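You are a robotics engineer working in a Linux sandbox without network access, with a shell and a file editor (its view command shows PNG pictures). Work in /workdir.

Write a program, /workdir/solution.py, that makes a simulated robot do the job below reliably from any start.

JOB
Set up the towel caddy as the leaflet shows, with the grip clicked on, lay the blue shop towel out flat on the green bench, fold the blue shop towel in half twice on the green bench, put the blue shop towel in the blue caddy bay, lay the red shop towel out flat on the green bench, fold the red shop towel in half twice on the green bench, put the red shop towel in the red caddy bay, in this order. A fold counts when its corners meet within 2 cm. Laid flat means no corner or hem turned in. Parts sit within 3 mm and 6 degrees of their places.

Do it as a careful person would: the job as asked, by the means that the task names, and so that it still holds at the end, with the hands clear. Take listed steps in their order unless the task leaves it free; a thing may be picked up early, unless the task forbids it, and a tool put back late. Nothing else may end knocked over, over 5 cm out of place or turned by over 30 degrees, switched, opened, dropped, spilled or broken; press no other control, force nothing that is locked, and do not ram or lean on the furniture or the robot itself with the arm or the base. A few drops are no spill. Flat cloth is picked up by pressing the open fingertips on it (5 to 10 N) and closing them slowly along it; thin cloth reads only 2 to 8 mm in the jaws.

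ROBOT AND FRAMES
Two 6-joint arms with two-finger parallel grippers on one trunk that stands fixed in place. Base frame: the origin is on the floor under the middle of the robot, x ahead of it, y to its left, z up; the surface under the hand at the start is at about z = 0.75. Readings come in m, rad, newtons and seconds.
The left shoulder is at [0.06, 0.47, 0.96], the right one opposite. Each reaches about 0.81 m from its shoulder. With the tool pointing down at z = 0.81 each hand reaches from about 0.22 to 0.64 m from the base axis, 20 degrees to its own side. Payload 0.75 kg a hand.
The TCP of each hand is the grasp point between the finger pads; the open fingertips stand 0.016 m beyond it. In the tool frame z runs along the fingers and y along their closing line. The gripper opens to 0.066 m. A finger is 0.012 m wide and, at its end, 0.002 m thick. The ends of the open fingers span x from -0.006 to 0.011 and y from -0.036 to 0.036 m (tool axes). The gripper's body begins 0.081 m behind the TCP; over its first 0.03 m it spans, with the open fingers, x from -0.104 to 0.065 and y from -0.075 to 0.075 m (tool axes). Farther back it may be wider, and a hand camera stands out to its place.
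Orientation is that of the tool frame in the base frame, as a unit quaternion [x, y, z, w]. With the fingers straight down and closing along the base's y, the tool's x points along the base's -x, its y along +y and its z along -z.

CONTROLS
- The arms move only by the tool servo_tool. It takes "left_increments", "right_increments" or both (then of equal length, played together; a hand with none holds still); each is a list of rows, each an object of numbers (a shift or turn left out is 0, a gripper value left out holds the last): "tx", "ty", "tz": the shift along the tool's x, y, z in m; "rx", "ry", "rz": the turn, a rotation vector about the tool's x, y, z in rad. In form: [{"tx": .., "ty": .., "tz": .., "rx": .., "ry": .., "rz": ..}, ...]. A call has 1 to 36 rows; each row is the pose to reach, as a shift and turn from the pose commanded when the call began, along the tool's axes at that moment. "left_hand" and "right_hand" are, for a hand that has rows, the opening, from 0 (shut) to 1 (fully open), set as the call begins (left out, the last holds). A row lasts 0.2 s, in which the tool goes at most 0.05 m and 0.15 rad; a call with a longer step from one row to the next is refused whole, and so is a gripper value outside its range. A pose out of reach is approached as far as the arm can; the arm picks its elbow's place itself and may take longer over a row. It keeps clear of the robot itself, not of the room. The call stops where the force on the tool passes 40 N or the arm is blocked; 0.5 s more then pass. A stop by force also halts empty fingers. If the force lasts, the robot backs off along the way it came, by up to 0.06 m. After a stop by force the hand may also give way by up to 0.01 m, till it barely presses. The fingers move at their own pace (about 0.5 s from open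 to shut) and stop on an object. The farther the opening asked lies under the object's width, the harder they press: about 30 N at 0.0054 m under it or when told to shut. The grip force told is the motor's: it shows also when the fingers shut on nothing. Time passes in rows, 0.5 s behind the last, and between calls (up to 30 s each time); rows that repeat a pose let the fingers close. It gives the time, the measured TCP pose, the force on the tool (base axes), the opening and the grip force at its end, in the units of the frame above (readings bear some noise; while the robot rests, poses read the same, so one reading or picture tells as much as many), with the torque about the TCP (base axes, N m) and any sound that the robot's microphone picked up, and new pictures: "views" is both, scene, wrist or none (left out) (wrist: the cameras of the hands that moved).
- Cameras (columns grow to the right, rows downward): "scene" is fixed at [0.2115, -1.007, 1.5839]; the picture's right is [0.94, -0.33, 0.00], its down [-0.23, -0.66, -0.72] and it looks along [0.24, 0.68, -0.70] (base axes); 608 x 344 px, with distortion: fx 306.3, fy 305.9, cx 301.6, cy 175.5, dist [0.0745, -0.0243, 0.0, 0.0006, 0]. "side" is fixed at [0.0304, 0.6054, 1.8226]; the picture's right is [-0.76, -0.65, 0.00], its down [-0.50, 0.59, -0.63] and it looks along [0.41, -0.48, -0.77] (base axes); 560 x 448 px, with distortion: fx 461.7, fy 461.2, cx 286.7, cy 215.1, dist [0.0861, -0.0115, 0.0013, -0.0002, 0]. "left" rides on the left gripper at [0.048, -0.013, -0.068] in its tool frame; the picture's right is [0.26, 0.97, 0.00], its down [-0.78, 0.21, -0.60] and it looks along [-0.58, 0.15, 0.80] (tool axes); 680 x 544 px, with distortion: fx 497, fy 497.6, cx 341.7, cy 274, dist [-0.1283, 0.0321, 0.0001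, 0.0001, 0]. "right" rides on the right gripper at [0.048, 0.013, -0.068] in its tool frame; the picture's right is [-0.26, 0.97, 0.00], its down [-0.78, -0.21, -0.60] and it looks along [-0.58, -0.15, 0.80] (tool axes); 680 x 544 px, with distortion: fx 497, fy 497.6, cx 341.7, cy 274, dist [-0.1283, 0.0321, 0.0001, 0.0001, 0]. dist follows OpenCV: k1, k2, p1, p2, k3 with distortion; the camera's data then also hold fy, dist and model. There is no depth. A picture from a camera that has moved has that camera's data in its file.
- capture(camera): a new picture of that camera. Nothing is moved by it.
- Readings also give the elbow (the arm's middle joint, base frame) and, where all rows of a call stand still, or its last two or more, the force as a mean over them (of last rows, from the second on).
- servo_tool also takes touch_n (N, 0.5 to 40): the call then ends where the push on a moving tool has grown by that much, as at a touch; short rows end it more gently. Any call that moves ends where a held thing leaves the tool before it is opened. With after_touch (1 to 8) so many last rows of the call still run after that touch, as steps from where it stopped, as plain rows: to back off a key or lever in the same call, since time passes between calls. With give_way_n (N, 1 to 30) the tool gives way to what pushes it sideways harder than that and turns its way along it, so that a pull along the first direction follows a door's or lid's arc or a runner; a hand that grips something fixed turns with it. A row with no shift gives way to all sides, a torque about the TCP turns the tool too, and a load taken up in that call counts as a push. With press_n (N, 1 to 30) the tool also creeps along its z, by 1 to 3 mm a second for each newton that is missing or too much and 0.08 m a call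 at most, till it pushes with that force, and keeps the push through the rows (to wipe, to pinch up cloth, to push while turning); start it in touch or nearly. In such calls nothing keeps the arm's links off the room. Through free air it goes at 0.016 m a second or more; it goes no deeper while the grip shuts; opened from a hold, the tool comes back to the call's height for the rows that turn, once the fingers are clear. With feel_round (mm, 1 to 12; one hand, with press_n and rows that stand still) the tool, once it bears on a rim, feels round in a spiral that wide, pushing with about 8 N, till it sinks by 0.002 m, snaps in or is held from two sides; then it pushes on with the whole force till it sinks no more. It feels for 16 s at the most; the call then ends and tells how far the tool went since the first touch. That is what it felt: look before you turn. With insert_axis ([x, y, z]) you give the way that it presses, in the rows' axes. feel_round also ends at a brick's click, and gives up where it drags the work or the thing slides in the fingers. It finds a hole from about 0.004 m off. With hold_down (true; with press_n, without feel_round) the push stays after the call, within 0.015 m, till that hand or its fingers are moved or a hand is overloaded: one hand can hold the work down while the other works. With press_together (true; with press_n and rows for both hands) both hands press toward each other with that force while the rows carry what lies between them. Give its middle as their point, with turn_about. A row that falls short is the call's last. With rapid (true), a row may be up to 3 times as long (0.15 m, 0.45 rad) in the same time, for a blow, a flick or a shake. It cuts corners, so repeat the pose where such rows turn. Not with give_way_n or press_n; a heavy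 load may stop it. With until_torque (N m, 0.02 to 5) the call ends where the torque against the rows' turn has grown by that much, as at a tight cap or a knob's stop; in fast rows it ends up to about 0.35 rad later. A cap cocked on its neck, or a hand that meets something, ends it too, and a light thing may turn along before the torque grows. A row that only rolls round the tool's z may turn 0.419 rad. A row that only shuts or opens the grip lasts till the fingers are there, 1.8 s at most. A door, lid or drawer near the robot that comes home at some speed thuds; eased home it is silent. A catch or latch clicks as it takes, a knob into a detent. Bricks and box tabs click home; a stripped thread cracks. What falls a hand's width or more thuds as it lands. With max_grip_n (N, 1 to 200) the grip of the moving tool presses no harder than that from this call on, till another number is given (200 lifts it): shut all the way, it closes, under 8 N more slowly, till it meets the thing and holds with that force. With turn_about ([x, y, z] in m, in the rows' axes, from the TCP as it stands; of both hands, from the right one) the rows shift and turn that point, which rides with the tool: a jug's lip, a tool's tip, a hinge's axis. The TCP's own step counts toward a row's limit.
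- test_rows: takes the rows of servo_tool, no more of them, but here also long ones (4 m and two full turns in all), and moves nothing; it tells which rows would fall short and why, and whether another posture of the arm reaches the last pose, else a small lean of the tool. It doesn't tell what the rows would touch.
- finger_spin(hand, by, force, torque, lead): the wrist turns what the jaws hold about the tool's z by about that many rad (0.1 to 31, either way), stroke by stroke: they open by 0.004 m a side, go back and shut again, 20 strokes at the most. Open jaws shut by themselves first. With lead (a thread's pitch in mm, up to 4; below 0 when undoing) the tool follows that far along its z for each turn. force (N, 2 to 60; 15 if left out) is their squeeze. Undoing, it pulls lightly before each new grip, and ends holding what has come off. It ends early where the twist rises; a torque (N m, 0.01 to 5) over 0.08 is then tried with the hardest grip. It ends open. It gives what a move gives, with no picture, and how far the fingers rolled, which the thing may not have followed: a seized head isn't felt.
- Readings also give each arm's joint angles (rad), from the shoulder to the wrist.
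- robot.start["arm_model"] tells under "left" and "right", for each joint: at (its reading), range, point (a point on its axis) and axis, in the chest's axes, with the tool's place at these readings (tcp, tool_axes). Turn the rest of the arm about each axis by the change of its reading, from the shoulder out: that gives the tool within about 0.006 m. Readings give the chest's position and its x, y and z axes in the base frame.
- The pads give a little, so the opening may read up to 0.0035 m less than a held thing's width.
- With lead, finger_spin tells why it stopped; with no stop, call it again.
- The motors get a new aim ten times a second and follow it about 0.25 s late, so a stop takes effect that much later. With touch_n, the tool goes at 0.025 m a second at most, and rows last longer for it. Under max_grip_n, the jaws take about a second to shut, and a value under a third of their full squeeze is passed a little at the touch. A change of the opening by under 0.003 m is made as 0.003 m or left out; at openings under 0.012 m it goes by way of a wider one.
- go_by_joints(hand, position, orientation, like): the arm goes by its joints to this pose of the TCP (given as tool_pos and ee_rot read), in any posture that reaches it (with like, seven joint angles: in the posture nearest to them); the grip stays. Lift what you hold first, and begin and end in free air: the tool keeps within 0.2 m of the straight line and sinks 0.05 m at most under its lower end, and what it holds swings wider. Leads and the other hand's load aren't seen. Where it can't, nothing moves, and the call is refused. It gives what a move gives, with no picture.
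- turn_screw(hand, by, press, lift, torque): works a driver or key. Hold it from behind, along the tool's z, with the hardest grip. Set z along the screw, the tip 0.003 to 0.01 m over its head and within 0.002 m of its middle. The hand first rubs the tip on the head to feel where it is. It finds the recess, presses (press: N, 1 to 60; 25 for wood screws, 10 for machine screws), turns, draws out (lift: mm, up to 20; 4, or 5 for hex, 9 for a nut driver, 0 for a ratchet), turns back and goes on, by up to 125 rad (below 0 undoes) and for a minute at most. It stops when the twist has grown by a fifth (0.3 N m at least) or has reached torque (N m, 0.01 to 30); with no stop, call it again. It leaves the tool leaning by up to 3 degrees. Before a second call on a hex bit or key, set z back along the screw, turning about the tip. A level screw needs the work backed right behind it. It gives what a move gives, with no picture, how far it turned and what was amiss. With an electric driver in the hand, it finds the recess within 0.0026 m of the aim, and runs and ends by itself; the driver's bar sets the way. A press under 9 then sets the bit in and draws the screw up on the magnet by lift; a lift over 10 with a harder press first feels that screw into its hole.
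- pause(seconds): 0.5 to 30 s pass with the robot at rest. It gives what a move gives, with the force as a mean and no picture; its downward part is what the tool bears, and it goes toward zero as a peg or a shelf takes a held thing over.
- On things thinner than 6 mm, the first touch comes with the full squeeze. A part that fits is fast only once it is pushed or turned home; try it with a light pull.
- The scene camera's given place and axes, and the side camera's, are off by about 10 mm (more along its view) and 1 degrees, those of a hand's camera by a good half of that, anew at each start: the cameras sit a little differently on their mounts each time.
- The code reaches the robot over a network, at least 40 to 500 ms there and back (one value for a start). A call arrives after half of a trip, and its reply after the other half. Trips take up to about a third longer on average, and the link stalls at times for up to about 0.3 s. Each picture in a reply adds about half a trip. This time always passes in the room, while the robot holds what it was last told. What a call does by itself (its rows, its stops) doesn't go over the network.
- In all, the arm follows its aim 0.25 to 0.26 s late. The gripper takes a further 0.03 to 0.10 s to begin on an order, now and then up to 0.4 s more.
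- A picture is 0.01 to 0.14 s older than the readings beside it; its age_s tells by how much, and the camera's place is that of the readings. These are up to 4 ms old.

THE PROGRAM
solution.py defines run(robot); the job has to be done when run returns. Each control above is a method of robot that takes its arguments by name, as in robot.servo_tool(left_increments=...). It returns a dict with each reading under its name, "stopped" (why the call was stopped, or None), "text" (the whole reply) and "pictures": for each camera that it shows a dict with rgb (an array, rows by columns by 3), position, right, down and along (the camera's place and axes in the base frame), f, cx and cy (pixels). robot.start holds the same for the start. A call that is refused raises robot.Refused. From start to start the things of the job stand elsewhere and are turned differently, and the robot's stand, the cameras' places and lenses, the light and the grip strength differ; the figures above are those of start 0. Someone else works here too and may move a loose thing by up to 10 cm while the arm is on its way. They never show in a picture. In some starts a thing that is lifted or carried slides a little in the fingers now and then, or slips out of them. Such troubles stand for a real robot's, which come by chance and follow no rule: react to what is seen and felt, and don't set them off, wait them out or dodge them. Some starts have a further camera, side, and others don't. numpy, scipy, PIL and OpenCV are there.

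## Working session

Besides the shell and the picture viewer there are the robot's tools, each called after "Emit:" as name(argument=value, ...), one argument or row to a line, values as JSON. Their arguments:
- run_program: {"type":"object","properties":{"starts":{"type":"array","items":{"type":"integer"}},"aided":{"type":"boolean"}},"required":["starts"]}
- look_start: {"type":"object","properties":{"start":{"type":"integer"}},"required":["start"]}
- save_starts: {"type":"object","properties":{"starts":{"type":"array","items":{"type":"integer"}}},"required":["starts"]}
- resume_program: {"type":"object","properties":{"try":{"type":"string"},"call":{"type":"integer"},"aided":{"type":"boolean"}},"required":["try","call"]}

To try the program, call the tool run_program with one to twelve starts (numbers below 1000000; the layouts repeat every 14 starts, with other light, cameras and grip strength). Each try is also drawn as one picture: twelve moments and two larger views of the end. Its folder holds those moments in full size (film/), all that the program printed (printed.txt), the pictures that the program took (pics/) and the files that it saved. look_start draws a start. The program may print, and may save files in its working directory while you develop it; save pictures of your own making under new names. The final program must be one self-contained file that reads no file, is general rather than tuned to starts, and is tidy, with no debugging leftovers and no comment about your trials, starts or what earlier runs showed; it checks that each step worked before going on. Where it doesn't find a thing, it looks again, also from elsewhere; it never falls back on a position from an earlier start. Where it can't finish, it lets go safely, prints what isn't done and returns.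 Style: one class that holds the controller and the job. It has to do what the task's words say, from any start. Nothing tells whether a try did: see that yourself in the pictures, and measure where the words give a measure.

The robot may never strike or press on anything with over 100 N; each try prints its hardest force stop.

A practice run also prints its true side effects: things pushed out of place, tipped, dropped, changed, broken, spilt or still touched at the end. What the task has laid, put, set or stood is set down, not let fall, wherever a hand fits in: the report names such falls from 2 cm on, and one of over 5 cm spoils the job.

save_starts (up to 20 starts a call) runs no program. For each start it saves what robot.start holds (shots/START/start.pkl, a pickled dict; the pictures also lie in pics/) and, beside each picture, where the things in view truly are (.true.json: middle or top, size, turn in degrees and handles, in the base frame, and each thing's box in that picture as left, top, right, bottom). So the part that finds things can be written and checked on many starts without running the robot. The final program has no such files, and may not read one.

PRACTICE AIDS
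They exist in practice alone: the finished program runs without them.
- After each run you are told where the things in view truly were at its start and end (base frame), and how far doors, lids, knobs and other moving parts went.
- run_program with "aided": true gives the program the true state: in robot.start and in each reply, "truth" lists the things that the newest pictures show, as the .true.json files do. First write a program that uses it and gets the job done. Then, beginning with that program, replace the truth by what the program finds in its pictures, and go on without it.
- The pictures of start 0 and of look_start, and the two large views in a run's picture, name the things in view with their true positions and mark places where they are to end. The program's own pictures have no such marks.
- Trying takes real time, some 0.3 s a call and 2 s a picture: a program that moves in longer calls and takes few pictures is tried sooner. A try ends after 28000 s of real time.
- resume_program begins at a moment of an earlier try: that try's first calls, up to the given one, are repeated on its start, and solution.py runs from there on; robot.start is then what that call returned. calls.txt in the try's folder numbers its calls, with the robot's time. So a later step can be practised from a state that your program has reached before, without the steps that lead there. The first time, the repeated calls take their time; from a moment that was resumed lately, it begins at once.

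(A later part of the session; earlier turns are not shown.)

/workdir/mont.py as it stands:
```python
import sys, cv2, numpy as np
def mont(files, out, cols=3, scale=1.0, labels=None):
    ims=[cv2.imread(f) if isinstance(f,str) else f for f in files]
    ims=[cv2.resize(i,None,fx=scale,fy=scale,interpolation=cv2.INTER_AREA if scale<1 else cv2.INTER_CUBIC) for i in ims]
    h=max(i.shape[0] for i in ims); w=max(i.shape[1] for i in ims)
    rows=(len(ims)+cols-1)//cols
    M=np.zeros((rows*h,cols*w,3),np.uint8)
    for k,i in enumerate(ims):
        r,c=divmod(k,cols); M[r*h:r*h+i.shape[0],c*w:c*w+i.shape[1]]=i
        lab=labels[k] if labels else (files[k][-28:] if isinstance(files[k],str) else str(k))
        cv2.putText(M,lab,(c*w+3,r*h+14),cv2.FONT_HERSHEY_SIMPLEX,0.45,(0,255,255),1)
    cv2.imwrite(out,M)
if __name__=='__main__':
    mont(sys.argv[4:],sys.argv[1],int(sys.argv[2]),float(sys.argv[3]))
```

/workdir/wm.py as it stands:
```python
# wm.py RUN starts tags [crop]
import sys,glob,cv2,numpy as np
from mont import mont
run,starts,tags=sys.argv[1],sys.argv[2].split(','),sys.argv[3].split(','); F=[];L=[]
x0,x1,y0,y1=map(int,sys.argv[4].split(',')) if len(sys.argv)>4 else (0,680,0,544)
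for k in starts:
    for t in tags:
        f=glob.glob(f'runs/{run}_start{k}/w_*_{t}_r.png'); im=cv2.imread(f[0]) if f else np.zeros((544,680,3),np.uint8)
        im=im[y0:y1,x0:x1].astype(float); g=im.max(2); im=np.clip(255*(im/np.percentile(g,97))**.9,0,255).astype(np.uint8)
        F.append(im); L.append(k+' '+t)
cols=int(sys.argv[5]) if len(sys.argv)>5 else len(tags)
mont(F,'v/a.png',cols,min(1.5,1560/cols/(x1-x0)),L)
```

Emit:
run_program(
  starts=[161,162,163,164,165,166,167,168,169,170,171,172],
  aided=true,
)

```text
start 161: the program ran to its end; ended at 538 s after 330 calls; force stops 0; side effects: none; picture: runs/072_start161/film.png
truly, at the start (base frame, m): towel caddy middle [0.423, -0.407, 0.772], turned -100.0 degrees; caddy divider middle [0.61, -0.44, 0.792], turned -100.0 degrees; blue name clip middle [0.287, -0.384, 0.776], turned -100.0 degrees; red name clip middle [0.381, -0.4, 0.776], turned -100.0 degrees; divider grip middle [0.472, -0.416, 0.769], turned -100.0 degrees; blue shop towel middle [0.296, 0.231, 0.768], its own corners [[0.32, 0.31, 0.751], [0.263, 0.245, 0.751], [0.245, 0.111, 0.751], [0.38, 0.222, 0.751]], 24% lying open; green bench top [0.52, -0.05, 0.75], turned -90.0 degrees; blue caddy bay top [0.324, -0.391, 0.756], turned -100.0 degrees; red shop towel middle [0.499, 0.257, 0.767], its own corners [[0.396, 0.221, 0.752], [0.456, 0.223, 0.751], [0.594, 0.3, 0.751], [0.478, 0.359, 0.751]], 28% lying open; red caddy bay top [0.515, -0.423, 0.756], turned -100.0 degrees; towel caddy leaflet middle [0.759, -0.38, 0.883], turned -90.0 degrees; mug middle [0.39, -0.77, 0.972], turned -120.0 degrees; mug middle [0.57, -0.75, 0.972], turned -160.0 degrees
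truly, at the end (base frame, m): towel caddy middle [0.419, -0.408, 0.772], turned -100.0 degrees; caddy divider middle [0.419, -0.408, 0.792], turned -100.0 degrees; blue name clip middle [0.283, -0.385, 0.776], turned -100.0 degrees; red name clip middle [0.475, -0.075, 0.757], turned -47.0 degrees; divider grip middle [0.419, -0.408, 0.829], turned -100.0 degrees; blue shop towel middle [0.392, -0.006, 0.754], its own corners [[0.537, -0.027, 0.751], [0.273, -0.093, 0.751], [0.272, -0.094, 0.758], [0.535, -0.026, 0.753]], 46% lying open; green bench top [0.52, -0.05, 0.75], turned -90.0 degrees; blue caddy bay top [0.32, -0.391, 0.756], turned -100.0 degrees; red shop towel middle [0.499, 0.257, 0.767], its own corners [[0.396, 0.221, 0.752], [0.456, 0.223, 0.751], [0.594, 0.3, 0.751], [0.478, 0.359, 0.751]], 28% lying open; red caddy bay top [0.512, -0.424, 0.756], turned -100.0 degrees; mug middle [0.39, -0.77, 0.972], turned -120.0 degrees; mug middle [0.57, -0.75, 0.972], turned -160.0 degrees

start 162: the program ran to its end; ended at 699 s after 393 calls; force stops 1, the hardest at 40 N; side effects: none; picture: runs/072_start162/film.png
truly, at the start (base frame, m): towel caddy middle [0.422, -0.39, 0.772], turned -95.0 degrees; caddy divider middle [0.611, -0.407, 0.792], turned -95.0 degrees; blue name clip middle [0.285, -0.377, 0.776], turned -95.0 degrees; red name clip middle [0.38, -0.386, 0.776], turned -95.0 degrees; divider grip middle [0.472, -0.394, 0.769], turned -95.0 degrees; blue shop towel middle [0.297, 0.231, 0.768], its own corners [[0.32, 0.31, 0.751], [0.263, 0.245, 0.751], [0.245, 0.111, 0.751], [0.38, 0.222, 0.751]], 24% lying open; green bench top [0.52, -0.05, 0.75], turned -90.0 degrees; blue caddy bay top [0.322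, -0.381, 0.756], turned -95.0 degrees; red shop towel middle [0.499, 0.257, 0.767], its own corners [[0.396, 0.22, 0.752], [0.456, 0.223, 0.751], [0.594, 0.3, 0.751], [0.478, 0.359, 0.751]], 28% lying open; red caddy bay top [0.516, -0.398, 0.756], turned -95.0 degrees
truly, at the end (base frame, m): towel caddy middle [0.419, -0.39, 0.772], turned -95.0 degrees; caddy divider middle [0.419, -0.39, 0.792], turned -95.0 degrees; blue name clip middle [0.217, -0.37, 0.785], turned -95.0 degrees; red name clip middle [0.62, -0.409, 0.785], turned -95.0 degrees; divider grip middle [0.419, -0.39, 0.829], turned -96.0 degrees; blue shop towel middle [0.472, -0.003, 0.756], its own corners [[0.406, -0.021, 0.751], [0.389, -0.032, 0.76], [0.415, -0.079, 0.761], [0.408, -0.069, 0.757]], 29% lying open; green bench top [0.52, -0.05, 0.75], turned -90.0 degrees; blue caddy bay top [0.319, -0.381, 0.756], turned -95.0 degrees; red shop towel middle [0.499, 0.257, 0.767], its own corners [[0.396, 0.22, 0.752], [0.456, 0.223, 0.751], [0.594, 0.3, 0.751], [0.478, 0.359, 0.751]], 28% lying open; red caddy bay top [0.512, -0.399, 0.756], turned -95.0 degrees; mug middle [0.39, -0.77, 0.972], turned -120.0 degrees; mug middle [0.57, -0.75, 0.972], turned -160.0 degrees

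start 163: the program ran to its end; ended at 1131 s after 705 calls; force stops 0; side effects: none; picture: runs/072_start163/film.png
truly, at the start (base frame, m): towel caddy middle [0.417, -0.402, 0.772], turned -100.0 degrees; caddy divider middle [0.604, -0.435, 0.792], turned -100.0 degrees; blue name clip middle [0.281, -0.378, 0.776], turned -100.0 degrees; red name clip middle [0.375, -0.395, 0.776], turned -100.0 degrees; divider grip middle [0.466, -0.411, 0.769], turned -100.0 degrees; blue shop towel middle [0.297, 0.231, 0.768], its own corners [[0.32, 0.31, 0.751], [0.263, 0.245, 0.751], [0.245, 0.111, 0.751], [0.38, 0.222, 0.751]], 24% lying open; green bench top [0.52, -0.05, 0.75], turned -90.0 degrees; blue caddy bay top [0.318, -0.385, 0.756], turned -100.0 degrees; red shop towel middle [0.499, 0.257, 0.767], its own corners [[0.396, 0.22, 0.752], [0.456, 0.223, 0.751], [0.594, 0.3, 0.751], [0.478, 0.359, 0.751]], 28% lying open; red caddy bay top [0.509, -0.418, 0.756], turned -100.0 degrees; towel caddy leaflet middle [0.756, -0.386, 0.883], turned -90.0 degrees
truly, at the end (base frame, m): towel caddy middle [0.417, -0.404, 0.772], turned -100.0 degrees; caddy divider middle [0.418, -0.404, 0.792], turned -100.0 degrees; blue name clip middle [0.217, -0.369, 0.785], turned -100.0 degrees; red name clip middle [0.617, -0.44, 0.785], turned -100.0 degrees; divider grip middle [0.418, -0.404, 0.829], turned -100.0 degrees; blue shop towel middle [0.314, -0.381, 0.763], its own corners [[0.254, -0.315, 0.76], [0.246, -0.318, 0.758], [0.248, -0.324, 0.76], [0.258, -0.308, 0.757]], 25% lying open; green bench top [0.52, -0.05, 0.75], turned -90.0 degrees; blue caddy bay top [0.319, -0.386, 0.756], turned -100.0 degrees; red shop towel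 middle [0.512, -0.409, 0.761], its own corners [[0.457, -0.333, 0.759], [0.462, -0.334, 0.761], [0.456, -0.34, 0.772], [0.457, -0.331, 0.757]], 25% lying open; red caddy bay top [0.51, -0.42, 0.756], turned -100.0 degrees; mug middle [0.39, -0.77, 0.972], turned -120.0 degrees; mug middle [0.57, -0.75, 0.972], turned -160.0 degrees

start 164: the program ran to its end; ended at 1091 s after 749 calls; force stops 1, the hardest at 40 N; side effects: none; picture: runs/072_start164/film.png
truly, at the start (base frame, m): towel caddy middle [0.415, -0.405, 0.772], turned -103.0 degrees; caddy divider middle [0.599, -0.45, 0.792], turned -103.0 degrees; blue name clip middle [0.28, -0.373, 0.776], turned -103.0 degrees; red name clip middle [0.374, -0.395, 0.776], turned -103.0 degrees; divider grip middle [0.463, -0.417, 0.769], turned -103.0 degrees; blue shop towel middle [0.296, 0.231, 0.768], its own corners [[0.32, 0.31, 0.751], [0.263, 0.245, 0.751], [0.245, 0.111, 0.751], [0.38, 0.222, 0.751]], 24% lying open; green bench top [0.52, -0.05, 0.75], turned -90.0 degrees; blue caddy bay top [0.317, -0.382, 0.756], turned -103.0 degrees; red shop towel middle [0.499, 0.257, 0.767], its own corners [[0.396, 0.221, 0.752], [0.456, 0.223, 0.751], [0.594, 0.3, 0.751], [0.478, 0.359, 0.751]], 28% lying open; red caddy bay top [0.506, -0.427, 0.756], turned -103.0 degrees; towel caddy leaflet middle [0.759, -0.38, 0.883], turned -90.0 degrees; mug middle [0.39, -0.77, 0.972], turned -120.0 degrees
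truly, at the end (base frame, m): towel caddy middle [0.412, -0.406, 0.772], turned -104.0 degrees; caddy divider middle [0.413, -0.406, 0.792], turned -104.0 degrees; blue name clip middle [0.215, -0.356, 0.785], turned -104.0 degrees; red name clip middle [0.61, -0.454, 0.785], turned -104.0 degrees; divider grip middle [0.413, -0.406, 0.829], turned -104.0 degrees; blue shop towel middle [0.317, -0.372, 0.762], its own corners [[0.281, -0.285, 0.762], [0.269, -0.296, 0.762], [0.264, -0.306, 0.769], [0.275, -0.287, 0.761]], 26% lying open; green bench top [0.52, -0.05, 0.75], turned -90.0 degrees; blue caddy bay top [0.315, -0.382, 0.756], turned -104.0 degrees; red shop towel middle [0.509, -0.424, 0.762], its own corners [[0.446, -0.355, 0.757], [0.481, -0.344, 0.759], [0.468, -0.341, 0.763], [0.463, -0.341, 0.767]], 26% lying open; red caddy bay top [0.504, -0.428, 0.756], turned -104.0 degrees; mug middle [0.39, -0.77, 0.972], turned -120.0 degrees; mug middle [0.57, -0.75, 0.972], turned -160.0 degrees

start 165: the program ran to its end; ended at 1031 s after 715 calls; force stops 1, the hardest at 40 N; side effects: none; picture: runs/072_start165/film.png
truly, at the start (base frame, m): towel caddy middle [0.396, -0.402, 0.772], turned -87.0 degrees; caddy divider middle [0.586, -0.393, 0.792], turned -87.0 degrees; blue name clip middle [0.258, -0.408, 0.776], turned -87.0 degrees; red name clip middle [0.354, -0.404, 0.776], turned -87.0 degrees; divider grip middle [0.446, -0.399, 0.769], turned -87.0 degrees; blue shop towel middle [0.296, 0.231, 0.768], its own corners [[0.32, 0.31, 0.751], [0.263, 0.245, 0.751], [0.245, 0.111, 0.751], [0.38, 0.222, 0.751]], 24% lying open; green bench top [0.52, -0.05, 0.75], turned -90.0 degrees; blue caddy bay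 top [0.296, -0.406, 0.756], turned -87.0 degrees; red shop towel middle [0.499, 0.257, 0.767], its own corners [[0.396, 0.221, 0.752], [0.456, 0.223, 0.751], [0.594, 0.3, 0.751], [0.478, 0.359, 0.751]], 28% lying open; red caddy bay top [0.49, -0.398, 0.756], turned -87.0 degrees
truly, at the end (base frame, m): towel caddy middle [0.394, -0.403, 0.772], turned -87.0 degrees; caddy divider middle [0.394, -0.404, 0.792], turned -87.0 degrees; blue name clip middle [0.191, -0.411, 0.785], turned -87.0 degrees; red name clip middle [0.596, -0.394, 0.785], turned -87.0 degrees; divider grip middle [0.394, -0.404, 0.829], turned -87.0 degrees; blue shop towel middle [0.291, -0.407, 0.763], its own corners [[0.209, -0.362, 0.761], [0.219, -0.359, 0.761], [0.223, -0.353, 0.763], [0.211, -0.359, 0.76]], 25% lying open; green bench top [0.52, -0.05, 0.75], turned -90.0 degrees; blue caddy bay top [0.294, -0.407, 0.756], turned -87.0 degrees; red shop towel middle [0.399, -0.036, 0.754], its own corners [[0.514, -0.105, 0.751], [0.295, -0.118, 0.751], [0.295, -0.119, 0.76], [0.507, -0.108, 0.756]], 46% lying open; red caddy bay top [0.487, -0.399, 0.756], turned -87.0 degrees; mug middle [0.39, -0.77, 0.972], turned -120.0 degrees; mug middle [0.57, -0.75, 0.972], turned -160.0 degrees

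start 166: the program ran to its end; ended at 1103 s after 612 calls; force stops 1, the hardest at 40 N; side effects: none; picture: runs/072_start166/film.png
truly, at the start (base frame, m): towel caddy middle [0.406, -0.404, 0.772], turned -95.0 degrees; caddy divider middle [0.595, -0.419, 0.792], turned -95.0 degrees; blue name clip middle [0.268, -0.393, 0.776], turned -95.0 degrees; red name clip middle [0.364, -0.401, 0.776], turned -95.0 degrees; divider grip middle [0.456, -0.408, 0.769], turned -95.0 degrees; blue shop towel middle [0.297, 0.231, 0.768], its own corners [[0.32, 0.31, 0.751], [0.263, 0.245, 0.751], [0.245, 0.111, 0.751], [0.38, 0.222, 0.751]], 24% lying open; green bench top [0.52, -0.05, 0.75], turned -90.0 degrees; blue caddy bay top [0.306, -0.396, 0.756], turned -95.0 degrees; red shop towel middle [0.499, 0.257, 0.767], its own corners [[0.396, 0.22, 0.752], [0.456, 0.223, 0.751], [0.594, 0.3, 0.751], [0.478, 0.359, 0.751]], 28% lying open; red caddy bay top [0.499, -0.412, 0.756], turned -95.0 degrees
truly, at the end (base frame, m): towel caddy middle [0.401, -0.405, 0.772], turned -95.0 degrees; caddy divider middle [0.402, -0.405, 0.792], turned -95.0 degrees; blue name clip middle [0.198, -0.387, 0.785], turned -95.0 degrees; red name clip middle [0.604, -0.421, 0.785], turned -95.0 degrees; divider grip middle [0.402, -0.405, 0.829], turned -95.0 degrees; blue shop towel middle [0.299, -0.391, 0.761], its own corners [[0.238, -0.322, 0.757], [0.24, -0.32, 0.758], [0.241, -0.319, 0.766], [0.242, -0.318, 0.757]], 25% lying open; green bench top [0.52, -0.05, 0.75], turned -90.0 degrees; blue caddy bay top [0.301, -0.396, 0.756], turned -95.0 degrees; red shop towel middle [0.35, -0.032, 0.76], its own corners [[0.231, -0.055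, 0.767], [0.275, -0.06, 0.751], [0.484, -0.092, 0.765], [0.426, 0.081, 0.759]], 41% lying open; red caddy bay top [0.495, -0.413, 0.756], turned -95.0 degrees; mug middle [0.39, -0.77, 0.972], turned -120.0 degrees; mug middle [0.57, -0.75, 0.972], turned -160.0 degrees

start 167: the program ran to its end; ended at 1079 s after 706 calls; force stops 1, the hardest at 40 N; side effects: none; picture: runs/072_start167/film.png
truly, at the start (base frame, m): towel caddy middle [0.405, -0.38, 0.772], turned -97.0 degrees; caddy divider middle [0.594, -0.403, 0.792], turned -97.0 degrees; blue name clip middle [0.268, -0.363, 0.776], turned -97.0 degrees; red name clip middle [0.363, -0.374, 0.776], turned -97.0 degrees; divider grip middle [0.455, -0.386, 0.769], turned -97.0 degrees; blue shop towel middle [0.297, 0.231, 0.768], its own corners [[0.32, 0.31, 0.751], [0.263, 0.245, 0.751], [0.245, 0.111, 0.751], [0.38, 0.222, 0.751]], 24% lying open; green bench top [0.52, -0.05, 0.75], turned -90.0 degrees; blue caddy bay top [0.306, -0.367, 0.756], turned -97.0 degrees; red shop towel middle [0.499, 0.257, 0.767], its own corners [[0.396, 0.22, 0.752], [0.456, 0.223, 0.751], [0.594, 0.3, 0.751], [0.478, 0.359, 0.751]], 28% lying open; red caddy bay top [0.498, -0.391, 0.756], turned -97.0 degrees; towel caddy leaflet middle [0.746, -0.374, 0.883], turned -91.0 degrees
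truly, at the end (base frame, m): towel caddy middle [0.403, -0.378, 0.772], turned -98.0 degrees; caddy divider middle [0.403, -0.378, 0.792], turned -98.0 degrees; blue name clip middle [0.201, -0.351, 0.785], turned -98.0 degrees; red name clip middle [0.605, -0.404, 0.785], turned -98.0 degrees; divider grip middle [0.403, -0.378, 0.829], turned -98.0 degrees; blue shop towel middle [0.305, -0.358, 0.761], its own corners [[0.246, -0.287, 0.759], [0.251, -0.283, 0.76], [0.251, -0.284, 0.767], [0.251, -0.283, 0.758]], 24% lying open; green bench top [0.52, -0.05, 0.75], turned -90.0 degrees; blue caddy bay top [0.304, -0.365, 0.756], turned -98.0 degrees; red shop towel middle [0.488, -0.381, 0.761], its own corners [[0.416, -0.323, 0.759], [0.416, -0.323, 0.761], [0.414, -0.339, 0.774], [0.416, -0.325, 0.758]], 25% lying open; red caddy bay top [0.496, -0.39, 0.756], turned -98.0 degrees; mug middle [0.39, -0.77, 0.972], turned -120.0 degrees; mug middle [0.57, -0.75, 0.972], turned -160.0 degrees

start 168: the program ran to its end; ended at 1120 s after 712 calls; force stops 1, the hardest at 40 N; side effects: none; picture: runs/072_start168/film.png
truly, at the start (base frame, m): towel caddy middle [0.417, -0.388, 0.772], turned -86.0 degrees; caddy divider middle [0.607, -0.374, 0.792], turned -86.0 degrees; blue name clip middle [0.28, -0.398, 0.776], turned -86.0 degrees; red name clip middle [0.375, -0.391, 0.776], turned -86.0 degrees; divider grip middle [0.467, -0.384, 0.769], turned -86.0 degrees; blue shop towel middle [0.297, 0.231, 0.768], its own corners [[0.32, 0.31, 0.751], [0.263, 0.245, 0.751], [0.245, 0.111, 0.751], [0.38, 0.222, 0.751]], 24% lying open; green bench top [0.52, -0.05, 0.75], turned -90.0 degrees; blue caddy bay top [0.318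, -0.395, 0.756], turned -86.0 degrees; red shop towel middle [0.499, 0.257, 0.767], its own corners [[0.396, 0.22, 0.752], [0.456, 0.223, 0.751], [0.594, 0.3, 0.751], [0.478, 0.359, 0.751]], 28% lying open; red caddy bay top [0.511, -0.381, 0.756], turned -86.0 degrees
truly, at the end (base frame, m): towel caddy middle [0.415, -0.388, 0.772], turned -86.0 degrees; caddy divider middle [0.415, -0.388, 0.792], turned -86.0 degrees; blue name clip middle [0.213, -0.402, 0.785], turned -86.0 degrees; red name clip middle [0.618, -0.373, 0.785], turned -86.0 degrees; divider grip middle [0.415, -0.388, 0.829], turned -86.0 degrees; blue shop towel middle [0.312, -0.386, 0.762], its own corners [[0.242, -0.326, 0.762], [0.249, -0.323, 0.762], [0.24, -0.348, 0.772], [0.245, -0.312, 0.761]], 26% lying open; green bench top [0.52, -0.05, 0.75], turned -90.0 degrees; blue caddy bay top [0.315, -0.396, 0.756], turned -86.0 degrees; red shop towel middle [0.499, -0.372, 0.761], its own corners [[0.419, -0.307, 0.757], [0.418, -0.345, 0.759], [0.419, -0.349, 0.771], [0.419, -0.317, 0.757]], 28% lying open; red caddy bay top [0.509, -0.382, 0.756], turned -86.0 degrees; mug middle [0.39, -0.77, 0.972], turned -120.0 degrees; mug middle [0.57, -0.75, 0.972], turned -160.0 degrees

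start 169: the program ran to its end; ended at 667 s after 386 calls; force stops 1, the hardest at 40 N; side effects: none; picture: runs/072_start169/film.png
truly, at the start (base frame, m): towel caddy middle [0.417, -0.382, 0.772], turned -82.0 degrees; caddy divider middle [0.605, -0.355, 0.792], turned -82.0 degrees; blue name clip middle [0.28, -0.401, 0.776], turned -82.0 degrees; red name clip middle [0.375, -0.388, 0.776], turned -82.0 degrees; divider grip middle [0.466, -0.375, 0.769], turned -82.0 degrees; blue shop towel middle [0.296, 0.231, 0.768], its own corners [[0.32, 0.31, 0.751], [0.263, 0.245, 0.751], [0.245, 0.111, 0.751], [0.38, 0.222, 0.751]], 24% lying open; green bench top [0.52, -0.05, 0.75], turned -90.0 degrees; blue caddy bay top [0.318, -0.396, 0.756], turned -82.0 degrees; red shop towel middle [0.499, 0.257, 0.767], its own corners [[0.396, 0.221, 0.752], [0.456, 0.223, 0.751], [0.594, 0.3, 0.751], [0.478, 0.359, 0.751]], 28% lying open; red caddy bay top [0.51, -0.369, 0.756], turned -82.0 degrees
truly, at the end (base frame, m): towel caddy middle [0.417, -0.382, 0.772], turned -82.0 degrees; caddy divider middle [0.418, -0.382, 0.792], turned -82.0 degrees; blue name clip middle [0.216, -0.41, 0.785], turned -82.0 degrees; red name clip middle [0.619, -0.353, 0.785], turned -82.0 degrees; divider grip middle [0.418, -0.382, 0.829], turned -82.0 degrees; blue shop towel middle [0.472, -0.013, 0.755], its own corners [[0.418, -0.093, 0.756], [0.401, -0.069, 0.751], [0.407, -0.075, 0.762], [0.42, -0.091, 0.754]], 27% lying open; green bench top [0.52, -0.05, 0.75], turned -90.0 degrees; blue caddy bay top [0.318, -0.396, 0.756], turned -82.0 degrees; red shop towel middle [0.499, 0.257, 0.767], its own corners [[0.396, 0.221, 0.752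], [0.456, 0.223, 0.751], [0.594, 0.3, 0.751], [0.478, 0.359, 0.751]], 28% lying open; red caddy bay top [0.51, -0.369, 0.756], turned -82.0 degrees; mug middle [0.39, -0.77, 0.972], turned -120.0 degrees; mug middle [0.57, -0.75, 0.972], turned -160.0 degrees

start 170: the program ran to its end; ended at 1054 s after 728 calls; force stops 0; side effects: none; picture: runs/072_start170/film.png
truly, at the start (base frame, m): towel caddy middle [0.427, -0.388, 0.772], turned -96.0 degrees; caddy divider middle [0.616, -0.408, 0.792], turned -96.0 degrees; blue name clip middle [0.29, -0.374, 0.776], turned -96.0 degrees; red name clip middle [0.385, -0.384, 0.776], turned -96.0 degrees; divider grip middle [0.477, -0.393, 0.769], turned -96.0 degrees; blue shop towel middle [0.297, 0.231, 0.768], its own corners [[0.32, 0.31, 0.751], [0.263, 0.245, 0.751], [0.245, 0.111, 0.751], [0.38, 0.222, 0.751]], 24% lying open; green bench top [0.52, -0.05, 0.75], turned -90.0 degrees; blue caddy bay top [0.328, -0.378, 0.756], turned -96.0 degrees; red shop towel middle [0.499, 0.257, 0.767], its own corners [[0.396, 0.22, 0.752], [0.456, 0.223, 0.751], [0.594, 0.3, 0.751], [0.478, 0.359, 0.751]], 28% lying open; red caddy bay top [0.52, -0.398, 0.756], turned -96.0 degrees; towel caddy leaflet middle [0.759, -0.38, 0.883], turned -90.0 degrees
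truly, at the end (base frame, m): towel caddy middle [0.427, -0.388, 0.772], turned -96.0 degrees; caddy divider middle [0.427, -0.387, 0.792], turned -96.0 degrees; blue name clip middle [0.224, -0.366, 0.785], turned -96.0 degrees; red name clip middle [0.629, -0.41, 0.785], turned -96.0 degrees; divider grip middle [0.427, -0.387, 0.829], turned -96.0 degrees; blue shop towel middle [0.325, -0.373, 0.761], its own corners [[0.265, -0.3, 0.759], [0.267, -0.299, 0.76], [0.269, -0.309, 0.762], [0.269, -0.299, 0.757]], 26% lying open; green bench top [0.52, -0.05, 0.75], turned -90.0 degrees; blue caddy bay top [0.327, -0.377, 0.756], turned -96.0 degrees; red shop towel middle [0.519, -0.389, 0.762], its own corners [[0.461, -0.318, 0.759], [0.467, -0.316, 0.759], [0.458, -0.33, 0.771], [0.464, -0.307, 0.759]], 26% lying open; red caddy bay top [0.52, -0.397, 0.756], turned -96.0 degrees; mug middle [0.39, -0.77, 0.972], turned -120.0 degrees; mug middle [0.57, -0.75, 0.972], turned -160.0 degrees

start 171: the program ran to its end; ended at 1370 s after 729 calls; force stops 0; side effects: none; picture: runs/072_start171/film.png
truly, at the start (base frame, m): towel caddy middle [0.408, -0.375, 0.772], turned -91.0 degrees; caddy divider middle [0.598, -0.376, 0.792], turned -91.0 degrees; blue name clip middle [0.27, -0.373, 0.776], turned -91.0 degrees; red name clip middle [0.366, -0.374, 0.776], turned -91.0 degrees; divider grip middle [0.458, -0.375, 0.769], turned -91.0 degrees; blue shop towel middle [0.297, 0.231, 0.768], its own corners [[0.32, 0.31, 0.751], [0.263, 0.245, 0.751], [0.245, 0.111, 0.751], [0.38, 0.222, 0.751]], 24% lying open; green bench top [0.52, -0.05, 0.75], turned -90.0 degrees; blue caddy bay top [0.308, -0.374, 0.756], turned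 -91.0 degrees; red shop towel middle [0.499, 0.257, 0.767], its own corners [[0.396, 0.22, 0.752], [0.456, 0.223, 0.751], [0.594, 0.3, 0.751], [0.478, 0.359, 0.751]], 28% lying open; red caddy bay top [0.502, -0.376, 0.756], turned -91.0 degrees; towel caddy leaflet middle [0.735, -0.35, 0.883], turned -91.0 degrees
truly, at the end (base frame, m): towel caddy middle [0.406, -0.374, 0.772], turned -91.0 degrees; caddy divider middle [0.406, -0.376, 0.811], turned -90.0 degrees; blue name clip middle [0.256, -0.376, 0.776], turned -103.0 degrees; red name clip middle [0.366, -0.375, 0.776], turned -89.0 degrees; divider grip middle [0.449, -0.383, 0.769], turned -94.0 degrees; blue shop towel middle [0.308, -0.364, 0.767], its own corners [[0.253, -0.293, 0.784], [0.256, -0.306, 0.781], [0.258, -0.321, 0.796], [0.253, -0.288, 0.777]], 21% lying open; green bench top [0.52, -0.05, 0.75], turned -90.0 degrees; blue caddy bay top [0.306, -0.373, 0.756], turned -91.0 degrees; red shop towel middle [0.503, -0.366, 0.767], its own corners [[0.448, -0.296, 0.782], [0.45, -0.296, 0.782], [0.462, -0.306, 0.801], [0.442, -0.305, 0.767]], 21% lying open; red caddy bay top [0.5, -0.375, 0.756], turned -91.0 degrees; mug middle [0.39, -0.77, 0.972], turned -120.0 degrees; mug middle [0.57, -0.75, 0.972], turned -160.0 degrees

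start 172: the program ran to its end; ended at 683 s after 464 calls; force stops 0; side effects: none; picture: runs/072_start172/film.png
truly, at the start (base frame, m): towel caddy middle [0.429, -0.403, 0.772], turned -94.0 degrees; caddy divider middle [0.618, -0.418, 0.792], turned -94.0 degrees; blue name clip middle [0.291, -0.393, 0.776], turned -94.0 degrees; red name clip middle [0.387, -0.4, 0.776], turned -94.0 degrees; divider grip middle [0.479, -0.407, 0.769], turned -94.0 degrees; blue shop towel middle [0.296, 0.231, 0.768], its own corners [[0.32, 0.31, 0.751], [0.263, 0.245, 0.751], [0.245, 0.111, 0.751], [0.38, 0.222, 0.751]], 24% lying open; blue caddy bay top [0.329, -0.396, 0.756], turned -94.0 degrees; red shop towel middle [0.499, 0.257, 0.767], its own corners [[0.396, 0.221, 0.752], [0.456, 0.223, 0.751], [0.594, 0.3, 0.751], [0.478, 0.359, 0.751]], 28% lying open; red caddy bay top [0.523, -0.41, 0.756], turned -94.0 degrees; towel caddy leaflet middle [0.759, -0.38, 0.883], turned -90.0 degrees; mug middle [0.39, -0.77, 0.972], turned -120.0 degrees; mug middle [0.57, -0.75, 0.972], turned -160.0 degrees
truly, at the end (base frame, m): towel caddy middle [0.432, -0.402, 0.772], turned -94.0 degrees; caddy divider middle [0.432, -0.402, 0.792], turned -94.0 degrees; blue name clip middle [0.229, -0.387, 0.785], turned -94.0 degrees; red name clip middle [0.634, -0.417, 0.785], turned -94.0 degrees; divider grip middle [0.432, -0.402, 0.829], turned -94.0 degrees; blue shop towel middle [0.462, -0.002, 0.756], its own corners [[0.352, 0.008, 0.751], [0.366, -0.02, 0.751], [0.411, -0.082, 0.758], [0.426, -0.089, 0.759]], 33% lying open; green bench top [0.52, -0.05, 0.75], turned -90.0 degrees; blue caddy bay top [0.332, -0.395, 0.756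], turned -94.0 degrees; red shop towel middle [0.499, 0.257, 0.767], its own corners [[0.396, 0.221, 0.752], [0.456, 0.223, 0.751], [0.594, 0.3, 0.751], [0.478, 0.359, 0.751]], 28% lying open; red caddy bay top [0.525, -0.409, 0.756], turned -94.0 degrees; mug middle [0.39, -0.77, 0.972], turned -120.0 degrees; mug middle [0.57, -0.75, 0.972], turned -160.0 degrees
```

```bash
cd /workdir; cat > an9.py <<'E'
# one line per towel: variant, passes, fold 1 gap, plumb, fold 2, stow
import sys,glob,re,numpy as np
f=lambda a:str(np.round(a).astype(int).tolist()).replace(' ','')
def arr(l,tag): return np.array(eval('[['+l.split(tag)[1].split('[[',1)[1].lstrip('[').split(']]')[0]+']]'),float)
mx=lambda C:round(max(np.linalg.norm(a-b) for a in C for b in C))
for d in sorted(glob.glob(f'runs/{sys.argv[1]}*')):
    T=open(d+'/log.txt').read(); k=d[14:]
    for l in T.split('\n'):
        if 'FAILED' in l or 'TROUBLE' in l or 'Error' in l: print(k,'  !',l[:110])
    for part in T.split('VARIANT')[1:]:
        L=part.split('\n'); v=re.sub("[{}' :]",'',L[0]); out=[k,v,'st',''.join(x.split()[-1][0] for x in L if 'STATE' in x)]
        I=[i for i,l in enumerate(L) if 'TRUE plumb' in l and [x for x in L[:i] if 'STATE' in x][-1].endswith(' 1')]
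        if I:
            i=I[-1]; A=arr([x for x in L[:i] if 'SEEN' in x][-1],'TRUE'); P=arr(L[i],'plumb'); S=[arr(x,'TRUE') for x in L[i:] if 'SEEN' in x and 'TRUE [[' in x]
            o=np.argsort(-A[:,0]); BO,LI=sorted(o[:2],key=lambda k:-A[k,2]); TO,UI=sorted(o[2:],key=lambda k:-A[k,2]); K=[LI,UI,TO]
            def rel(C,e): e=np.array(e,float); n=np.cross([0,0,1],e); return f((C[K]-C[BO])@e)+f((C[K]-C[BO])@n)+'z'+f(C[[BO]+K,2])+' =%d'%mx(C)
            out+=['f1',mx(A[[BO,LI]]),mx(A[[UI,TO]]),'plumb',f(P[[BO]+K,2]),'F2',rel(S[0],[-1,0,0])]
            if S[-1][:,1].mean()<-230: out+=['BAY',rel(S[-1],[0,1,0])]
        print(*out)
E
python3 an9.py 072
```

```text
161   ! [134 228s] ASSEMBLY FAILED the red clip does not go into its place
161   ! [329 535s] TOWEL FAILED blue the blue towel is not folded and stowed
161 bluepinFalse,nip15,stow0 st N001
162   ! [392 695s] TOWEL FAILED blue the blue towel is not folded and stowed
162 bluepinTrue,nip10,stow1 st N0011 f1 5 9 plumb [11,1,15,34] F2 [2,19,-7][-48,-37,10]z[7,1,10,11] =60
163 bluepinFalse,nip15,stow1 st N001122 f1 11 4 plumb [34,21,31,31] F2 [14,10,9][-9,2,-2]z[1,1,1,4] =17 BAY [-7,-10,-16][4,12,10]z[7,10,8,10] =19
163 redpinTrue,nip10,stow0 st N001122 f1 5 7 plumb [32,30,29,33] F2 [2,3,2][-3,-5,-4]z[1,2,3,14] =14 BAY [-2,-3,-9][0,-5,1]z[7,9,11,22] =18
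164 bluepinTrue,nip10,stow0 st N001122 f1 4 6 plumb [28,14,28,33] F2 [16,3,3][-9,7,7]z[2,3,2,11] =22 BAY [2,-9,-19][-6,6,11]z[11,12,12,19] =28
164 redpinFalse,nip15,stow0 st NNN001122 f1 14 2 plumb [31,29,31,50] F2 [9,14,6][11,15,23]z[2,3,7,1] =24 BAY [3,3,-11][13,18,35]z[9,13,17,7] =37
165   ! [714 1028s] TOWEL FAILED red the red towel is not folded and stowed
165 bluepinFalse,nip15,stow0 st NN001122 f1 3 3 plumb [33,31,28,29] F2 [12,11,19][-2,-6,-9]z[2,2,4,6] =21 BAY [-3,0,6][2,-8,-12]z[10,11,11,13] =17
165 redpinTrue,nip10,stow1 st N0011
166   ! [611 1100s] TOWEL FAILED red the red towel is not folded and stowed
166 bluepinTrue,nip10,stow1 st N001122 f1 7 6 plumb [29,25,27,30] F2 [5,7,6][0,-2,-1]z[1,2,3,10] =11 BAY [-4,-2,-1][4,2,1]z[7,7,8,16] =10
166 redpinFalse,nip15,stow1 st NNNNN
167 bluepinFalse,nip15,stow1 st N001122 f1 4 7 plumb [28,26,26,31] F2 [5,8,8][-1,-4,-5]z[1,2,3,11] =14 BAY [-4,0,-1][5,0,0]z[8,9,10,17] =10
167 redpinTrue,nip10,stow0 st N001122 f1 9 10 plumb [61,50,46,61] F2 [11,19,11][-3,-6,-3]z[4,1,1,15] =20 BAY [2,2,-14][0,0,2]z[8,9,11,24] =22
168 bluepinTrue,nip10,stow0 st N001122 f1 8 9 plumb [31,29,30,37] F2 [4,10,4][1,-7,-4]z[4,6,4,13] =12 BAY [-14,-11,-36][3,-4,5]z[11,12,12,22] =38
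168 redpinFalse,nip15,stow0 st N001122 f1 12 9 plumb [19,1,26,36] F2 [19,-7,-11][-15,-10,-6]z[4,1,6,17] =35 BAY [10,-28,-32][0,1,0]z[7,7,9,21] =44
169   ! [385 664s] TOWEL FAILED blue the blue towel is not folded and stowed
169 bluepinFalse,nip15,stow0 st N0011 f1 5 6 plumb [33,37,29,42] F2 [2,19,13][2,-22,-16]z[4,6,1,12] =30
170 bluepinTrue,nip10,stow1 st N001122 f1 9 4 plumb [32,27,29,31] F2 [5,6,3][0,-2,-8]z[1,2,4,6] =10 BAY [-1,0,-10][4,2,0]z[7,9,10,12] =11
170 redpinFalse,nip15,stow1 st N001122 f1 5 8 plumb [37,29,29,34] F2 [12,13,13][-4,-8,-8]z[1,1,2,12] =19 BAY [-11,-9,-23][3,-3,6]z[9,9,9,21] =27
171   ! [169 324s] ASSEMBLY FAILED the divider is not in its place
171 bluepinFalse,nip15,stow1 st N001122 f1 4 2 plumb [15,11,11,26] F2 [7,8,-7][-2,-16,-3]z[2,4,4,6] =20 BAY [-5,-18,-33][0,-3,-5]z[27,34,31,46] =38
171 redpinTrue,nip10,stow0 st N001122 f1 20 11 plumb [34,28,26,35] F2 [18,23,15][13,6,10]z[1,2,2,20] =26 BAY [9,9,-1][-6,-8,-20]z[17,32,32,51] =39
172   ! [463 680s] TOWEL FAILED blue the blue towel is not folded and stowed
172 bluepinTrue,nip10,stow0 st N0011 f1 6 7 plumb [38,1,1,42] F2 [74,60,15][-97,-69,-7]z[9,1,1,8] =122
```

```bash
cd /workdir && python3 wm.py 072 162,164,166,168,170,172,163,165,167,169,171,161 bseed,rseed 230,530,220,440 6
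```

```text
/workdir/wm.py:9: RuntimeWarning: invalid value encountered in divide
  im=im[y0:y1,x0:x1].astype(float); g=im.max(2); im=np.clip(255*(im/np.percentile(g,97))**.9,0,255).astype(np.uint8)
/workdir/wm.py:9: RuntimeWarning: invalid value encountered in cast
  im=im[y0:y1,x0:x1].astype(float); g=im.max(2); im=np.clip(255*(im/np.percentile(g,97))**.9,0,255).astype(np.uint8)
```

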